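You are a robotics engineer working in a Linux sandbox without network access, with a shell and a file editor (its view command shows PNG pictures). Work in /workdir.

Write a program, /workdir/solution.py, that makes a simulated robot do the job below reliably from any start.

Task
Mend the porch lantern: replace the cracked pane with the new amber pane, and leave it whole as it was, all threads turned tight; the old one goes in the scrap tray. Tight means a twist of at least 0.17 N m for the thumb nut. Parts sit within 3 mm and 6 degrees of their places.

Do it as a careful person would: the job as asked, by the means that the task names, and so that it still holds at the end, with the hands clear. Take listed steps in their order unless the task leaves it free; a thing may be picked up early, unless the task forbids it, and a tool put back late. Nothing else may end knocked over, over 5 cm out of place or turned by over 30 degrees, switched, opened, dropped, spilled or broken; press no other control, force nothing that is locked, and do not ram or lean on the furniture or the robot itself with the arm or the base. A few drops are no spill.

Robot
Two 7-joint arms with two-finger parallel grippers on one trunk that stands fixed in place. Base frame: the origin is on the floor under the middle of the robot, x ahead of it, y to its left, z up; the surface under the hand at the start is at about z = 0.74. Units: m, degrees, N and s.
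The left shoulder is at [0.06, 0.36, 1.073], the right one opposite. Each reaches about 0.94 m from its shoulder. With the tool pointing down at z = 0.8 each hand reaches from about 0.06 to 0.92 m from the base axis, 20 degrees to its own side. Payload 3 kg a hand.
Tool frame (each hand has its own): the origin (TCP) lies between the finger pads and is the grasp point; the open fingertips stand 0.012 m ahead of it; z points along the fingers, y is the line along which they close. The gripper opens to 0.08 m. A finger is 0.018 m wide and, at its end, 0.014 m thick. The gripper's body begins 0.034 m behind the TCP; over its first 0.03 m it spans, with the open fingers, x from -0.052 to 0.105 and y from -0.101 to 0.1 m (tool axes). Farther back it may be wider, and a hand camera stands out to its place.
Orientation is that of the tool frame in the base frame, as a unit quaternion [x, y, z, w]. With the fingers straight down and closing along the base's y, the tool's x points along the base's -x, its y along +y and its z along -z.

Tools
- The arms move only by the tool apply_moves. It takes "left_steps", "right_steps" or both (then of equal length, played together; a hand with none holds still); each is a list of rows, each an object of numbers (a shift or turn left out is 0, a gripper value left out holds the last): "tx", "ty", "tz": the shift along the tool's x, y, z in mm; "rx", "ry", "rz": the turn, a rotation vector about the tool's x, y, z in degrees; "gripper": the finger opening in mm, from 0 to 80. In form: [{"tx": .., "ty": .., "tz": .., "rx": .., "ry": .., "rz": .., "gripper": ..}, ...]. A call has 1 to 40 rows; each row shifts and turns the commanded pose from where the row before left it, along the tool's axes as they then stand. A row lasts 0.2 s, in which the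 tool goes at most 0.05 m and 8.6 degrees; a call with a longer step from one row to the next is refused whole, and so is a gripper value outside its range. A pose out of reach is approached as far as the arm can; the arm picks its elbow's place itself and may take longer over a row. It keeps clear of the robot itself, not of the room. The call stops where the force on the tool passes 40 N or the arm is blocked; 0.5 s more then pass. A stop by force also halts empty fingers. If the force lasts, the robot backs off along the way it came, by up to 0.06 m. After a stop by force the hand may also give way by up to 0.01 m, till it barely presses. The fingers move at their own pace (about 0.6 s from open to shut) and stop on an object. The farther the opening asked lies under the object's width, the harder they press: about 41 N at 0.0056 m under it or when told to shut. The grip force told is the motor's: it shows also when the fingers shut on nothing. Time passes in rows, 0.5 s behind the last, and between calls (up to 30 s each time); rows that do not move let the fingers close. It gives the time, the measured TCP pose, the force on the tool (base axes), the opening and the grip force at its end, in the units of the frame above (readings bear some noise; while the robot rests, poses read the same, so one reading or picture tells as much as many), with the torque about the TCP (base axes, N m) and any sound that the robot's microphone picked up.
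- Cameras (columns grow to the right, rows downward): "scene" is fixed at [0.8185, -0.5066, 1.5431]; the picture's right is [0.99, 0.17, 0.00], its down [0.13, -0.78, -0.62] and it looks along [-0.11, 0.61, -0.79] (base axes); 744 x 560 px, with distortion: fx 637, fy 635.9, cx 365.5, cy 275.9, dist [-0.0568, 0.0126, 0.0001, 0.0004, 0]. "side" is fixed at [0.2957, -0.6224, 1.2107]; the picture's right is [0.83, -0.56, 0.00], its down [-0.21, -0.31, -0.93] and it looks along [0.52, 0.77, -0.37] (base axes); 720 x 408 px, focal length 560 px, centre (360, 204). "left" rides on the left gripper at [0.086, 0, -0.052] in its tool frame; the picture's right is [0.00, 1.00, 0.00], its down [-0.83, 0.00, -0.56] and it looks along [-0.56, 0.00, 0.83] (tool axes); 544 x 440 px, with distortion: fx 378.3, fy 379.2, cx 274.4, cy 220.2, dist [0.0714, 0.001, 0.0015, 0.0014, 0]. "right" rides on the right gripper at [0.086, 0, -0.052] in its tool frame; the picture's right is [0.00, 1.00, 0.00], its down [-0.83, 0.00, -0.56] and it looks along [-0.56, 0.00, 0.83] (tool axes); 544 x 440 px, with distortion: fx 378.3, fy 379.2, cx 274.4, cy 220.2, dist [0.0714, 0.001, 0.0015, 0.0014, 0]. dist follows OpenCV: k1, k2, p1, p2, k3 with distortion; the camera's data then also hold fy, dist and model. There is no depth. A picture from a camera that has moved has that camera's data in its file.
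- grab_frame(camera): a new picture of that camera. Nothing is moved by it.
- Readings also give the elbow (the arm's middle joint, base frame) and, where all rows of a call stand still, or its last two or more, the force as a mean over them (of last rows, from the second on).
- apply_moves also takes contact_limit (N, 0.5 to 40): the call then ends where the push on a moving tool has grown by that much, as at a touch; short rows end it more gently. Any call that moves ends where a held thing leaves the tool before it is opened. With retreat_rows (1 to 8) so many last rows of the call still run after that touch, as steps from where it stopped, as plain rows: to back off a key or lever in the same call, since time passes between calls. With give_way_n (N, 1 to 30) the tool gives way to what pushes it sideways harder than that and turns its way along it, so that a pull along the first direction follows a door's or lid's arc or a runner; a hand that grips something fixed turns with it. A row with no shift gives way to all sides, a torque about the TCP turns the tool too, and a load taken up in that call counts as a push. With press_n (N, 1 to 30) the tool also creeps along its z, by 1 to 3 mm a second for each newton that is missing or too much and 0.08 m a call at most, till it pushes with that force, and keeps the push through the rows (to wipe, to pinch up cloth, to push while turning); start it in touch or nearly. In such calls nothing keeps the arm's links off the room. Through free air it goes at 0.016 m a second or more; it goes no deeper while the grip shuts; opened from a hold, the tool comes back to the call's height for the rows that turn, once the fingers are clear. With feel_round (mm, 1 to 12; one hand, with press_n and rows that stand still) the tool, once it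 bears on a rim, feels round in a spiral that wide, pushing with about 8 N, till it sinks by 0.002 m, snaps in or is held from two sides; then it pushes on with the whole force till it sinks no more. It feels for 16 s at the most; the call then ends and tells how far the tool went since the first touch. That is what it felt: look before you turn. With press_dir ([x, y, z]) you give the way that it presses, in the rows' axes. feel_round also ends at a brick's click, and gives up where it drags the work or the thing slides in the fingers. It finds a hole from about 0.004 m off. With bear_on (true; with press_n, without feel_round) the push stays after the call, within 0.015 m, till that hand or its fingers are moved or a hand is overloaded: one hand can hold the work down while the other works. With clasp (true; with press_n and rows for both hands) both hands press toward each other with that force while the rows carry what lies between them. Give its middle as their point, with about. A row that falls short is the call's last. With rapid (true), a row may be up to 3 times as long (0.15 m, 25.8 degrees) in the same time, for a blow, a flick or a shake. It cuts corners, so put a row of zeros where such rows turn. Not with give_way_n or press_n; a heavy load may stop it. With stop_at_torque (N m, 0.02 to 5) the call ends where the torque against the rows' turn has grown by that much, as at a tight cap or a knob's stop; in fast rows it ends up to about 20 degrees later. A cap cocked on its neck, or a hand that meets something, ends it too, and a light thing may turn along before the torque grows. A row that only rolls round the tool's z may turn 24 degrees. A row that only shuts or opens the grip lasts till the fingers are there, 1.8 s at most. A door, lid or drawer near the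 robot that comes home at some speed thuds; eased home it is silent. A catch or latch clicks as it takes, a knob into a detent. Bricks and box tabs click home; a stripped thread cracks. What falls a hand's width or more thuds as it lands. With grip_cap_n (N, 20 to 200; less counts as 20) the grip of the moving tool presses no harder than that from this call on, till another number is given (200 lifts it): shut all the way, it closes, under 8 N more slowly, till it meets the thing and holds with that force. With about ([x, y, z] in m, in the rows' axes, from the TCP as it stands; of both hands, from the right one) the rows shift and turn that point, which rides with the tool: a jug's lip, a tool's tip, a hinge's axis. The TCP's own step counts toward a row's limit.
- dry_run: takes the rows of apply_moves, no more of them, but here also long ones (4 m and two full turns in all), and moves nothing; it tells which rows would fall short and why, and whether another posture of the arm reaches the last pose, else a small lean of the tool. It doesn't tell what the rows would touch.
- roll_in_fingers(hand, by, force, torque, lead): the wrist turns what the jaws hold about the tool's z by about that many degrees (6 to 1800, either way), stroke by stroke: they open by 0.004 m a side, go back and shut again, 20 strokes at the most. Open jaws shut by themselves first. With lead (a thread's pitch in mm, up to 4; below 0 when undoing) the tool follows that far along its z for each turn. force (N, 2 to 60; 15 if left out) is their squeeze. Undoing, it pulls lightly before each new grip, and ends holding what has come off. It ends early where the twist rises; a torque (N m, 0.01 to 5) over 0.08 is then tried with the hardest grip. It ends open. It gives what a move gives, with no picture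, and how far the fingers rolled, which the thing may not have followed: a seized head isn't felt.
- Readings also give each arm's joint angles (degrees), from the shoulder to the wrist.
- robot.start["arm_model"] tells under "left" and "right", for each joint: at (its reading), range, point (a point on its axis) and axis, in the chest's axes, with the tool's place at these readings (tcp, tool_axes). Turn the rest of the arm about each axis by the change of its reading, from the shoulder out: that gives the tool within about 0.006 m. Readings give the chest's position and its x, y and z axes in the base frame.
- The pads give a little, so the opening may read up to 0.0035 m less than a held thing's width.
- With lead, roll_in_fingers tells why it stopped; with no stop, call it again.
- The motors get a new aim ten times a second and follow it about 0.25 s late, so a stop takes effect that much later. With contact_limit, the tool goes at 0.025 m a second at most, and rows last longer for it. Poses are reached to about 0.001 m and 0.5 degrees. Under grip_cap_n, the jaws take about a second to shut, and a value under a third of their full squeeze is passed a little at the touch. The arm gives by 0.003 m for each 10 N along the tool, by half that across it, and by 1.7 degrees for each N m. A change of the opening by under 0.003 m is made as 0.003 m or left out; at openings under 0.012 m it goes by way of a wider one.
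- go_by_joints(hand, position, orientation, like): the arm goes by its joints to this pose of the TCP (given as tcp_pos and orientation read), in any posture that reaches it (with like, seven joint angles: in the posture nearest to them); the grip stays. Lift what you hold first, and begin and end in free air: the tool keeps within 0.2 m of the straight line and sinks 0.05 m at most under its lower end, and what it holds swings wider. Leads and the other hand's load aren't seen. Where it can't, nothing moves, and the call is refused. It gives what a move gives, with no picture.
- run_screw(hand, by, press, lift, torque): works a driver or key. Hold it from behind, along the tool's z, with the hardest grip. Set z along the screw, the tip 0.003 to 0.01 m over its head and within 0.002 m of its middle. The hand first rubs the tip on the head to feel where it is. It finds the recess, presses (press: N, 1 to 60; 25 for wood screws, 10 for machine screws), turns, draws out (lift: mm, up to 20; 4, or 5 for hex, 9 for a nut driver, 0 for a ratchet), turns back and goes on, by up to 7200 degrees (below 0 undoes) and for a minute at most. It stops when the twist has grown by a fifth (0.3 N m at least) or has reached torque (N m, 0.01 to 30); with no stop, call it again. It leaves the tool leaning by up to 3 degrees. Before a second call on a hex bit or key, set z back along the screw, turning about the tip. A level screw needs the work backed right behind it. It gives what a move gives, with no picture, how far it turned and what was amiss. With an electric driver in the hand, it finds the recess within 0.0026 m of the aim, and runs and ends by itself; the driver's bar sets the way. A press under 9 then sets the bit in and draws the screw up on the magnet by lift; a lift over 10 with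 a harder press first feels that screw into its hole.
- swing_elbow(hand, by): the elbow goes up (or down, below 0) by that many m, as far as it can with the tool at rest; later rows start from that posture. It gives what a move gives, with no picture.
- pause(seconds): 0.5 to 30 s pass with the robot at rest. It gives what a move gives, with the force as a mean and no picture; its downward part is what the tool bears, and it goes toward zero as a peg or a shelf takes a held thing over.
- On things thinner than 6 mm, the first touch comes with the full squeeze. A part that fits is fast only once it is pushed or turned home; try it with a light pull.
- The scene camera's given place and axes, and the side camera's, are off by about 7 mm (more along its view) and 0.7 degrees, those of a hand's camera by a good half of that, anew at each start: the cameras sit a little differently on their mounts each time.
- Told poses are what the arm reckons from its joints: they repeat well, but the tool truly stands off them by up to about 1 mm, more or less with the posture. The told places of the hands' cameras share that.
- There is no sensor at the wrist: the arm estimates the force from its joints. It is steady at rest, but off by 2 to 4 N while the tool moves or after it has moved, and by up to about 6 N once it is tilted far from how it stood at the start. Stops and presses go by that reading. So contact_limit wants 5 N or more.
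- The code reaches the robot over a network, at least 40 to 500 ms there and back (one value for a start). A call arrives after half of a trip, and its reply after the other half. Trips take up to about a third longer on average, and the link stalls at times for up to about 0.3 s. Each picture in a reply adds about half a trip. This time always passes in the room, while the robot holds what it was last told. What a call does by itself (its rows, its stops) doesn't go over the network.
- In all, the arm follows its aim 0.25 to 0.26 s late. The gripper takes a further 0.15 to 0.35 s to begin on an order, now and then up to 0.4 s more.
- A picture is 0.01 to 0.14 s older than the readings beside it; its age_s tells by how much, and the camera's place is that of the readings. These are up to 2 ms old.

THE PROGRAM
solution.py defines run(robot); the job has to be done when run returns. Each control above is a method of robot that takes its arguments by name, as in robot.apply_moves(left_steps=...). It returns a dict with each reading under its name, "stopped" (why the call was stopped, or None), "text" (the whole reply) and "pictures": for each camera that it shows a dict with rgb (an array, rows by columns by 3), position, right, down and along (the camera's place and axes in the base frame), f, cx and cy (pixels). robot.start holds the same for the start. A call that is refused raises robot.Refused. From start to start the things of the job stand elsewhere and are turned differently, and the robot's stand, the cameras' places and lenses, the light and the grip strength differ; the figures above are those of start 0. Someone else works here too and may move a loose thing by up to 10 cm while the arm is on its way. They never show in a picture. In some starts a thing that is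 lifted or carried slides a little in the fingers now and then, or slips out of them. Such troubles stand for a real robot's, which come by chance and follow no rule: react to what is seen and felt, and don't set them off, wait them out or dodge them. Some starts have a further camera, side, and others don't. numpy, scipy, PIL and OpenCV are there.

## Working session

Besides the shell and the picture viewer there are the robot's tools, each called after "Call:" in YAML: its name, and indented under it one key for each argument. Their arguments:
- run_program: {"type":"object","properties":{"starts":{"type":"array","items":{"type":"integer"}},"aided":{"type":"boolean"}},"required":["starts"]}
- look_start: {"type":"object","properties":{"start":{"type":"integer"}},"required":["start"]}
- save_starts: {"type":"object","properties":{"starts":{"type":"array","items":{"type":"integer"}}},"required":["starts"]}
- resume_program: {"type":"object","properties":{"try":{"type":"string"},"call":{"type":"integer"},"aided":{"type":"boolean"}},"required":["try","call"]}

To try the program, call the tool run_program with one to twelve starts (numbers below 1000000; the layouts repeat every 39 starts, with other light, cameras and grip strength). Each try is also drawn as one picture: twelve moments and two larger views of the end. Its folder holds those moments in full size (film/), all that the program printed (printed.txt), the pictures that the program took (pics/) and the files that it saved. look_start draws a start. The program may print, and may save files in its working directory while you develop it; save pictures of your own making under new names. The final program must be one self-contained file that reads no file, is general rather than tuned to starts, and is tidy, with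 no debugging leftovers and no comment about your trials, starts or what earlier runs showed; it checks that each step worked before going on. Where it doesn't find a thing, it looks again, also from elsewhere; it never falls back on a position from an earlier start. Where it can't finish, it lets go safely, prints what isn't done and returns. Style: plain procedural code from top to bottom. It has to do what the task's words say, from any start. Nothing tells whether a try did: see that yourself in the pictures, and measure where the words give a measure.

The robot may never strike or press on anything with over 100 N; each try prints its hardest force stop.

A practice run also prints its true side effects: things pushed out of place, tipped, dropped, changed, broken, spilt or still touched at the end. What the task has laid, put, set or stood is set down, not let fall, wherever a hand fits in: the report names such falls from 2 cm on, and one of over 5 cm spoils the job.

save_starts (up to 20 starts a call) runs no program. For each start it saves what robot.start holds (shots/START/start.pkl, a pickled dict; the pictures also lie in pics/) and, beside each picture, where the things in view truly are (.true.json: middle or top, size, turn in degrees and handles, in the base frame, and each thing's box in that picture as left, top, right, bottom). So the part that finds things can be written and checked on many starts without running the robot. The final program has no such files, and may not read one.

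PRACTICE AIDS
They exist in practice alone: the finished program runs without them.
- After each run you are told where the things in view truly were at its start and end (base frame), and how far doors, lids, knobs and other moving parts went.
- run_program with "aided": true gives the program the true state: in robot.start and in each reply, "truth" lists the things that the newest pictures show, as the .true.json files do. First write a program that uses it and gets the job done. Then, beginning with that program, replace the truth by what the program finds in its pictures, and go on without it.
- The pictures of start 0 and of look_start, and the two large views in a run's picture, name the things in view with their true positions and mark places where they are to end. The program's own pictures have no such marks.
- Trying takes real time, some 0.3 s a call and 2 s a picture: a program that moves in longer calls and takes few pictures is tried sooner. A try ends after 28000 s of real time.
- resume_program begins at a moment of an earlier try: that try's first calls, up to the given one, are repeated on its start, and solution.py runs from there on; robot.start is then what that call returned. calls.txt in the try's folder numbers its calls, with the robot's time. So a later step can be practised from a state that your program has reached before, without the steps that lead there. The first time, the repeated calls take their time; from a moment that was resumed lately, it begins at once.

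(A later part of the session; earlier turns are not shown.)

```bash
cd /workdir && ls && wc -l src/*.py && cat build.sh && cat dev/wrap.py && cat dev/ev.sh && cat dev/dl.sh
```

```text
__pycache__
build.sh
dev
mont.py
pics
runs
shots
solution.py
src
src_v019
src_v029
src_v040
src_v051
src_v068
src_v071
src_v080
src_v081
src_v087
src_v091
start0
summ.py
v
  994 src/job.py
  218 src/motion.py
  261 src/things.py
  183 src/vision.py
 1656 total
#!/bin/sh
cd /workdir; cat src/motion.py src/vision.py src/things.py src/job.py "$@" > solution.py && python -m py_compile solution.py && wc -l solution.py


# ---- development logging ----
import pickle, sys, time, traceback
def log(*a):
    with open('log.txt','a') as f: print(*a,file=f)
def _fmt(x):
    if isinstance(x,np.ndarray): return '['+' '.join(('%.4f'%v if abs(v)<2 else '%.1f'%v) for v in x.ravel()[:9])+']'
    if isinstance(x,(list,tuple)): return '('+','.join(_fmt(v) for v in x)+')'
    if isinstance(x,dict): return 'view'
    if isinstance(x,(float,np.floating)): return '%.4g'%x
    return getattr(x,'__name__',str(x))
_D={'depth':0,'n':0,'truth':None}
def _truth(p,names):
    ts=[t for t in _D['truth'] or [] if t['name'] in names and 'centre' in t]
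    if not ts or p is None: return ''
    t=min(ts,key=lambda t:apart(t['centre'],p))
    return ' T:%s d%s z%.3f y%.0f t%s'%(t['name'].split()[-1],np.round((p[:2]-t['centre'][:2])*1000,1).tolist(),t['centre'][2],t['yaw'],t['tilt'])
def picture(hand):
    r=state['robot'].grab_frame(camera=hand); _D['n']+=1; _D['truth']=r.get('truth'); f=sys._getframe(1)
    while f.f_code.co_name in('look','w','grasp','seek'): f=f.f_back
    pickle.dump({**state['now'],**r,'mount':state['mounts'].get(hand),'state':{k:v for k,v in state.items() if k not in('robot','now')}},open('%03d_%s.pkl'%(_D['n'],f.f_code.co_name),'wb'))
    return developed(r['pictures'][hand],state['mounts'].get(hand))
_NAMES={'see_askew_roof':['lantern roof'],'see_upturned_roof':['lantern roof'],'see_flat_pane':['amber pane','cracked pane'],'see_held_roof':['lantern roof'],'see_roof':['lantern roof'],'see_frame':['lantern frame'],'see_tray':['scrap tray'],'see_new_pane':['amber pane'],'see_nut':['thumb nut']}
def _wrap(name,enter):
    g=globals()[name]
    def w(*a,**k):
        ind=' '*_D['depth']
        if enter: log(ind+'> %s t%.0f'%(name,state['now']['clock']),*[_fmt(x) for x in a])
        _D['depth']+=1; _D['q']=''
        try: r=g(*a,**k)
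        finally: _D['depth']-=1
        if r is not None or not enter: log(ind+'%s #%d %s%s'%(name,_D['n'],_fmt(r),_D['q'] if not enter else '')+(_truth(r,_NAMES[name]) if name in _NAMES else ''))
        return r
    w.__name__=name; globals()[name]=w
_match=match
def match(*a,**k):
    r=_match(*a,**k); _D['q']=' q%.2f'%r[1]; return r
_play=play
def play(hand,rows,**o):
    r=_play(hand,rows,**o); n=state['now']; snd=[l for l in n['text'].split('\n') if 'sound' in l]
    if r or snd or 'feel_round' in o: log(' '*_D['depth']+'! t%.0f %s %s y%.0f w%s'%(n['clock'],hand[0],_fmt(tool(hand)[0]),tool(hand)[1],reading(hand,'gripper_width')),(n['stopped'] or 'feel'*('feel_round' in o)).split('): ')[-1][:52],*snd)
    return r
for _n in 'see_askew_roof see_upturned_roof pane_is_seated see_flat_pane see_loose_panes see_table_edge see_held_roof see_roof see_frame see_tray see_new_pane see_nut see_stud see_nuts_on see_cracks see_pane_top solve_mount free_place held_pane lies_in_tray set_down'.split(): _wrap(_n,False)
for _n in 'bring_lantern_near find_cracked_pane take_nuts_off take_roof_off scrap_old_pane fit_new_pane put_roof_on put_nuts_on put_lantern_back move_lantern calibrate unscrew lantern_turn lift_nut_off run_nut clear_roof fetch_nut centre_nut turn_nut_over roll_nut start_nut tighten regrip_pane lower_into_slots lay_in_tray take_new_pane withdraw park_roof pick_up_pane find_loose_pane slide_pane scoop_pane draw_lantern_from turn_roof_over fetch_pane'.split(): _wrap(_n,True)
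_spin=spin
def spin(hand,deg,rate=24.0,**o):
    a=reading(hand,'ft_torque')[2]; y=tool(hand)[1]; r=_spin(hand,deg,rate,**o)
    if rate<=8: log(' '*_D['depth']+'spin %.0f of %.0f Tz %.3f > %.3f Fz %.1f'%(tool(hand)[1]-y,deg,a,reading(hand,'ft_torque')[2],reading(hand,'wrist_force')[2]))
    return r
_straighten=straighten
def straighten(hand):
    a=reading(hand,'joint angles'); t=state['now']['clock']; p=tool(hand)[0]; _straighten(hand); b=reading(hand,'joint angles')
    if state['now']['clock']>t: log(' '*_D['depth']+'straighten',hand[0],'%.1fs'%(state['now']['clock']-t),np.round(a).astype(int),np.round(b).astype(int),np.round((tool(hand)[0]-p)*1000),state['now']['stopped'] or '')
_grasp=grasp
def grasp(hand,*a):
    r=_grasp(hand,*a); log(' '*_D['depth']+'grasp %s t%.0f %s w%s'%('ok' if r is not None else 'MISS',state['now']['clock'],_fmt(tool(hand)[0]),reading(hand,'gripper_width'))); return r
_run=run
def run(robot):
    t=time.process_time()
    try: _run(robot)
    except Exception: print(traceback.format_exc()[-700:])
    print('clock',state['now']['clock'],'pics',_D['n'],'cpu %.0f'%(time.process_time()-t))
#!/bin/sh
for d in runs/$1_*; do echo "== ${d#runs/}: $(grep -E 'left the tool|MISS|INJECTED|draw_lantern_from t|regrip_pane t|clear_roof t|pick_up_pane t|turn_nut_over t|sound' $d/log.txt | sed 's/the held thing left the tool.*/SLIP/; s/  */ /g' | cut -c1-60 | tr '\n' ';')"; done
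#!/bin/sh
grep -vE 'see_pane_top|see_frame|see_table|see_tray|see_new_pane|straighten' runs/$1/log.txt | sed 's/the force on the tool changed.*/F/; s/the torque grew.*/TQ/' | cut -c1-${2:-150}
```

```bash
cd /workdir && cat src/job.py | sed -n 1,420p
```

```text
# Looking and grasping

def picture(hand):
    return developed(state["robot"].grab_frame(camera=hand)["pictures"][hand], state["mounts"].get(hand))


def look(hand, point, yaw, height, angle=28.0):
    """A picture of the point from that height above it, the line of sight at that angle to the vertical."""
    if apart(SHOULDER[hand], point) < NEAR and not holding(hand):
        hand = nearest_hand(point)
    height = max(height, safe_height(hand) + 0.052 - point[2])
    yaw = handy_yaw(hand, point, yaw)
    back = height * np.tan(np.radians(angle)) - 0.086
    travel(hand, point[:3] + (height - 0.052) * UP - back * heading(yaw), yaw)
    return picture(hand)


def seek(hand, see, guess, name, height=0.17):
    """Finds a thing where it is thought to be, else from higher up, from another side and round about."""
    aside = -60 if hand == "left" else 60
    for attempt, (yaw, *by) in enumerate([(0, 0, 0), (0, 0, 0), (aside, 0, 0), (0, -0.18, 0), (0, 0, 0.2), (0, 0, -0.2),
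                                          (0, 0.12, 0), (-aside, 0, 0)]):
        middle = at(guess[:2] + by, *guess[2:])
        first = found = see(look(hand, middle, yaw, 0.36 if attempt else height), middle)
        if found is not None and (attempt or apart(found, middle) > 0.03):
            found = see(look(hand, found, 0, height), found)
        if found is not None and apart(found, first) < 0.025:
            return found
    raise RuntimeError(name + " is not to be seen")


def free_place(hand, wish, radius, shun=None, by=ELBOW_ROOM + 0.01):
    """The nearest place to the wish with bare table round it, within reach and that far from what is to be shunned."""
    for yaw in (0, -60, 60):
        points, clearance = see_clearance(look(hand, at(wish, TABLE), yaw, 0.4, 24), wish)
        x, y = points[..., 0], points[..., 1]
        good = (clearance > radius) & reaches(hand, x, y) & reaches(hand, x - 0.01, y)
        if shun is not None:
            good &= apart((x, y), shun) > by
        if good.any():
            return points[good][np.argmin(apart((x[good], y[good]), wish))][:2]
    raise RuntimeError("there is no free place on the table")


def grasp(hand, see, pose, hold, opening, widths, above):
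    """Takes a last look from just above and grips as hold(pose) says. Gives the thing's pose, or None on a miss."""
    position, yaw, lean = hold(pose)
    along = pointing_down(yaw, lean)[:, 2]
    if travel(hand, position - above * along, yaw, opening):
        return None
    before, pose = pose, see(picture(hand), pose)
    if pose is None or apart(pose, before) > 0.012:
        return None
    position, yaw, lean = hold(pose)
    if settle(hand, position - min(above, 0.04) * along, yaw, lean) and not move(hand, position, yaw, lean, contact_limit=10):
        if widths[0] < grip(hand, 0) < widths[1]:
            return pose
    let_go(hand, opening)
    return None


def set_down(hand, position, yaw, opening):
    """Lowers what is held till it rests on the table, and lets go."""
    if not travel(hand, position + 0.03 * UP, yaw) and holding(hand):
        move(hand, position - 0.006 * UP, yaw, step=0.003, contact_limit=8)
    elif holding(hand):
        shift(hand, (position[2] - 0.006 - tool(hand)[0][2]) * UP, step=0.003, contact_limit=8)
    arrived = holding(hand)
    let_go(hand, opening)
    return arrived


# The lantern as a whole

def find_lantern(hand):
    """The roof looks the same after half a turn, but a lantern that has turned with a nut has left that stud in place."""
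    studs = [stud_place(index, 0) for index in (0, 1)]
    pose = seek(hand, see_roof if state["roofed"] else see_frame, state["lantern"], "the lantern")
    state["lantern"] = at(pose, POST_TOP, pose[3])
    if any(apart(stud_place(1 - index, 0), studs[index]) < 0.02 for index in (0, 1)):
        state["lantern"][3] += 180
    return state["lantern"]


def over_roof(point):
    return np.abs((point - state["lantern"][:3]) @ turn(state["lantern"][3]))[:2].max() < 0.066


def stud_place(index, z):
    return at(state["lantern"][:3] + turn(state["lantern"][3]) @ at(STUDS[index], 0), z)


def pane_place(lantern, z):
    """The pose of the pane to be changed, at that height, with the yaw pointing into the lantern."""
    yaw = lantern[3] + state["side"]
    return at(lantern[:3] - SIDE * heading(yaw), z, yaw)


def calibrate(hand):
    """Finds the error of the hand camera's mount by circling over the lantern."""
    sense = 1 if hand == "right" else -1
    for _ in range(3):
        lantern, views, poses = find_lantern(hand), [], []
        for yaw, rise, aside in ((-45, 0, 0), (0, 0, 0), (90, 0, 0), (180, 0, 0), (90, 0.1, -0.07), (0, 0.1, -0.07)):
            travel(hand, at(lantern, TABLE + 0.245 + rise) + aside * heading(sense * yaw + 45), sense * yaw)
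            view = picture(hand)
            pose, share = match(view, ROOF_WITH_NUTS, lantern, 0.02, 4, max(view["slack"], 0.002))
            if share > 0.55:
                views.append(view)
                poses.append(pose)
        if len(views) > 4:
            mount, pose = solve_mount(views, ROOF_WITH_NUTS, poses)
            if max(apart(fit(mounted(view, mount), ROOF_WITH_NUTS, pose, 0.0002)[0], pose) for view in views) < 0.0012:
                state["mounts"][hand], state["lantern"] = mount, pose
                return
    raise RuntimeError("the " + hand + " camera's pictures do not agree")


def grasp_knob(hand, roof, yaw):
    see = see_askew_roof if len(roof) > 4 else lambda *where: see_roof(*where, 0.002)
    return grasp(hand, see, roof, lambda pose: (pose[:3] + KNOB * axes_of(pose)[:, 2], yaw, UPRIGHT), 64, (0.03, 0.038), 0.05)


def grasp_wall(quarter, opening):
    """Pinches the top of a pane of the open lantern with the right hand: the one to be changed, or so many degrees on."""
    def hold(lantern):
        pane = pane_place(lantern + (0, 0, 0, quarter), SEAT + PANE_H - 0.018)
        return pane[:3], handy_yaw("right", pane, pane[3] + 90, 180), UPRIGHT

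    return grasp("right", see_frame, state["lantern"], hold, opening, (0.001, 0.005), 0.1) is not None


def move_lantern(goal, exactly=False):
    """Turns the lantern by its knob and then carries it just over the table, or slides it if no nut holds the roof.

    The jaws close along the way, so that it cannot swing over in them if its foot drags.
    """
    hand = min(SHOULDER, key=lambda name: max(apart(SHOULDER[name], goal), apart(SHOULDER[name], state["lantern"])))
    lift = 0.007 if any(state["screwed"]) else 0.0
    for attempt in range(8):
        lantern = find_lantern(hand)
        swing, slack = wrap(goal[3] - lantern[3]), 0.4 if exactly and attempt < 5 else 1.0
        if apart(lantern, goal) < 0.003 * slack and abs(swing) < 2.5 * slack:
            return
        place, yaw = lantern, mid_yaw(hand, lantern) - swing / 2
        if abs(swing) < 25:
            place, yaw = goal, wrap(bearing(lantern, goal) + 90, yaw, 180)
        if grasp_knob(hand, lantern, yaw) is not None:
            height = tool(hand)[0][2] + lift
            if not shift(hand, lift * UP, step=0.004):
                settle(hand, at(place, height), yaw + swing, within=0.001, step=0.012)
            shift(hand, -lift * UP, step=0.003)
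            here, yaw_now, _ = tool(hand)
            state["lantern"] = at(here, POST_TOP, lantern[3] + yaw_now - yaw)
            let_go(hand, 64)
    raise RuntimeError("the lantern could not be moved")


def draw_lantern_from(thing, quarters):
    """Draws the open lantern by one of those walls away from the dropped thing that leans on it or lies too near."""
    lantern = find_lantern("right")
    for quarter in sorted(quarters, key=lambda yaw: abs(wrap(lantern[3] + state["side"] + yaw - bearing(lantern, thing)))):
        inward = heading(lantern[3] + state["side"] + quarter)
        way = 0.1 * (inward if (thing[:3] - lantern[:3]) @ inward < -0.03 else -inward)
        if apart(thing, lantern) < 0.24 and apart(lantern[:3] + way, state["work"]) < 0.155:
            if grasp_wall(quarter, 24):
                shift("right", way, step=0.006)
                state["lantern"] = lantern + at(way, 0, 0)
                let_go("right", 24)
            return
    raise RuntimeError("a dropped part stands where it cannot be laid flat")


def keep_lantern_near(hand):
    lantern, work = find_lantern(hand), state["work"]
    if apart(lantern, work) > 0.05 or abs(wrap(lantern[3] - work[3])) > 40:
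        move_lantern(work)


def inspect_pane(hand):
    """A picture from outside of the pane to be changed, and its share of dark lines, or None if it is gone."""
    pane = pane_place(find_lantern(hand), SEAT + PANE_H / 2)
    view = look(hand, pane[:3] + 0.015 * UP, pane[3], 0.22, 38)
    return view, see_cracks(view, pane[:3] - PANE_T / 2 * heading(pane[3]), heading(pane[3] + 90), UP)


def looks_cracked(hand):
    cracks = inspect_pane(hand)[1]
    return cracks is not None and cracks > CRACKED


def bring_lantern_near():
    rest("right")
    rest("left")
    hand = nearest_hand(find_lantern("left"))
    calibrate(hand)
    home = state["home"] = state["lantern"]
    wish = home[0] - 0.235, np.clip(home[1] - 0.02, -0.05, 0.1)
    state["work"] = at(free_place(hand, wish, 0.095), POST_TOP, home[3])
    move_lantern(state["work"])
    calibrate("right")
    calibrate("left")


def find_cracked_pane():
    """Finds the cracked side and turns it to the middle of the table, where a pane that slips is safest."""
    facing = wrap(state["lantern"][3], 0, 90) - state["lantern"][3]
    for side in facing + np.array([0, -90, 90, 180] * 2):
        state["side"] = side
        if looks_cracked("right" if 45 < wrap(state["lantern"][3] + side) < 135 else "left"):
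            state["work"][3] = 180 - side
            move_lantern(state["work"])
            return
    raise RuntimeError("no pane looks cracked")


def put_lantern_back():
    home = state["home"]
    hand = nearest_hand(home)
    points, clearance = see_clearance(look(hand, at(home, TABLE), 0, 0.4, 24), home)
    if clearance[len(points) // 2, len(points) // 2] < 0.065:
        home = at(free_place(hand, home, 0.07), *home[2:])
    move_lantern(home, exactly=True)


# The thumb nuts

def stroke_ends(place):
    middle = mid_yaw("left", place)
    return middle - STROKE / 2, middle + STROKE / 2


def grasp_nut_on_stud(index, top, yaw):
    """Grips the nut on that stud, whose top is at that height. Gives where the grip is."""
    height = max(NUT_GRIP, top + 0.002)
    for _ in range(3):
        nut = grasp("left", see_nut, at(stud_place(index, top), top, 0),
                    lambda pose: (at(pose, height), yaw, UPRIGHT), 34, (0.02, 0.025), 0.05)
        if nut is not None:
            return at(nut, height)
        find_lantern("left")
    raise RuntimeError("a nut could not be gripped on its stud")


def lantern_turn():
    """Lets go of the nut and sees by how much the lantern has turned along with it."""
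    before = state["lantern"][3]
    let_go("left", 31)
    return wrap(find_lantern("left")[3] - before)


def regrip_nut(place, yaw):
    grip("left", 31)
    spin("left", yaw - tool("left")[1])
    move("left", place, yaw)
    if grip("left", 0) < 0.008:
        raise RuntimeError("the fingers have lost the nut on its stud")


def run_nut(place, degrees):
    """Turns the gripped nut on its thread in quick strokes, anticlockwise if degrees is above 0."""
    sense, left = np.sign(degrees), abs(degrees)
    start = stroke_ends(place)[0 if sense > 0 else 1]
    for _ in range(int(left / STROKE) + 6):
        if abs(tool("left")[1] - start) > 10:
            regrip_nut(place, start)
        if sense < 0:
            shift("left", -0.002 * UP)
        first = tool("left")[1]
        spin("left", sense * min(left, STROKE), stop_at_torque=0.3)
        done = abs(tool("left")[1] - first)
        left -= done
        place = at(place, np.clip(place[2] + sense * done * 2e-6, NUT_GRIP, NUT_GRIP + 0.002))
        if left < 10:
            return place
    raise RuntimeError("a nut binds on its thread")


def raise_nut(stud):
    """Lifts the gripped nut till the stud shows bare. If it does not, lowers the nut again and gives False."""
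    here = tool("left")[0]
    shift("left", 0.024 * UP, step=0.004)
    if not holding("left") or see_stud(picture("left"), stud) is not None:
        return True
    move("left", here, step=0.003)
    return not holding("left")


def lift_nut_off(place):
    """Turns the gripped nut off the last of its thread under a light pull."""
    for _ in range(4):
        regrip_nut(place, stroke_ends(place)[0])
        shift("left", 0.0016 * UP)
        play("left", [{"rz": -8, "tz": -0.04}] * (STROKE // 8))
        if raise_nut(place):
            return
    raise RuntimeError("a nut will not come off its stud")


def unscrew(index):
    """Leaves the nut from that stud in the fingers, unless it slips out."""
    start = stroke_ends(stud_place(index, 0))[0]
    for rate in (4, 8, 24):
        grasp_nut_on_stud(index, NUT_TOP, start)
        shift("left", -0.003 * UP)
        spin("left", 60, rate)
        loosened = 60 - lantern_turn()
        if loosened > 30:
            break
    else:
        raise RuntimeError("a nut will not come loose")
    place = run_nut(grasp_nut_on_stud(index, NUT_TOP, start), THREAD - loosened - LAST_TURN)
    lift_nut_off(place)
    state["screwed"][index] = False


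def parking_place(lantern):
    x, y = state["work"][:2]
    return free_place("left", (x - 0.01, min(y + 0.24, 0.31)), 0.055, lantern)


def park_nut(hand, place, yaw=0.0):
    """False if the nut slips out on the way."""
    arrived = holding(hand) and set_down(hand, at(place, TABLE + 0.015), yaw, 40)
    state["nut"] = tool(hand)[0][:2]
    return arrived


def nuts_on_roof():
    """The nuts that lie loose on the roof."""
    lantern = find_lantern("left")
    fixed = [stud_place(index, 0) for index in (0, 1) if state["screwed"][index]]
    return [nut for yaw in (0, -90, -180) for nut in see_nuts_on(look("left", lantern, yaw, 0.22, 20), ROOF_TOP)
            if over_roof(nut) and all(apart(nut, stud) > 0.015 for stud in fixed)]


def grasp_loose_nut(hand, nut, height, yaw, opening):
    def see(view, guess):
        return min(see_nuts_on(view, nut[2] - 0.009), key=lambda found: apart(found, guess), default=None)

    return grasp(hand, see, nut, lambda found: (at(found, height), yaw, UPRIGHT), opening, (0.012, 0.029), 0.06)


def sits_on_stud(index):
    """True if a nut stands upright at the top of that stud's thread."""
    top = at(stud_place(index, 0), LOOSE_NUT_TOP, 0)
    nut = see_nut(look("left", top, -90, 0.12), top)
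    return nut is not None and apart(nut, top) < 0.004


def clear_roof():
    """Moves any nut that has dropped on the roof, or back on its stud, to the table."""
    for aside, rise in zip((0, 180, 25, -25, 0) * 2, (0, 0.0025) * 5):
        nuts = nuts_on_roof()
        if not nuts:
            return
        nut, place = nuts[0], parking_place(state["lantern"])
        index = int(apart(stud_place(1, 0), nut) < apart(stud_place(0, 0), nut))
        stud, yaw = stud_place(index, 0), handy_yaw("left", nut, bearing(nut, state["lantern"]) + aside)
        if apart(stud, nut) < 0.011 and sits_on_stud(index):
            lift_nut_off(run_nut(grasp_nut_on_stud(index, LOOSE_NUT_TOP, stroke_ends(stud)[1]), -LAST_TURN))
        elif grasp_loose_nut("left", nut, NUT_GRIP + rise, yaw, 40) is not None:
            if apart(stud, tool("left")[0]) < 0.007 and not raise_nut(stud):
                let_go("left", 40)
        park_nut("left", place)
    raise RuntimeError("a dropped nut could not be taken off the roof")


def take_nuts_off():
    for index in (0, 1):
        keep_lantern_near("left")
        place = parking_place(state["lantern"])
        unscrew(index)
        if not park_nut("left", place):
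            clear_roof()
        state["parked"].append(state["nut"])


def find_nut():
    """A nut on the table, looked for where it was last and then all round the lantern, or None."""
    lantern = state["lantern"]
    views = [(place, 0) for place in [state["nut"]] + state["parked"]]
    for distances in ((0.13, 0.13, 0.13, 0.13), (0.33, 0.28, 0.33, 0.22)):
        views += [(lantern[:3] - distance * heading(yaw), yaw) for yaw, distance in zip((-90, 0, 90, 180), distances)]
    for place, yaw in views:
        view = look("left" if place[1] > -0.1 else "right", at(place, TABLE), yaw, 0.36, 18)
        for nut in sorted(see_nuts_on(view, TABLE), key=lambda nut: apart(nut, place)):
            sight = on_level(view, project(view, nut), ROOF_TOP)
            if not over_roof(sight) and nut[0] < state["home"][0] + 0.12 and 0.06 < apart(nut, lantern) < 0.55:
                return nut
    return None


def roll_nut(nut, yaw, pinch):
    """Grips the nut across with the hand leaning one way and sets it down leaning the other way.

    The pinch is where the nut's middle lies in the tool's frame.
    """
    for angle, opening in ((-33.0, 0), (48.0, 38)):
        lean = np.array([0, angle, 0])
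        over = at(nut[:2] - (pointing_down(yaw, lean) @ pinch)[:2], TABLE + 0.034)
        settle("left", over, yaw, lean)
        move("left", at(over, TABLE + 0.016), yaw, lean, contact_limit=6)
        grip("left", opening)
        shift("left", 0.018 * UP)


def turn_nut_over(flat):
    """Takes the gripped nut to a roomy place and rolls it off its rim, or first on to its rim if it lies flat."""
    place = free_place("left", state["work"][:2] + (-0.02, 0.36), 0.125, state["lantern"], 0.3)
    yaw = bearing(SHOULDER["left"], place) + 90
    if park_nut("left", place, yaw):
        if flat:
            roll_nut(place, yaw, (0.006, 0, 0.0096))
        roll_nut(place, yaw, (-0.003, 0, 0.007))


def centre_nut():
```

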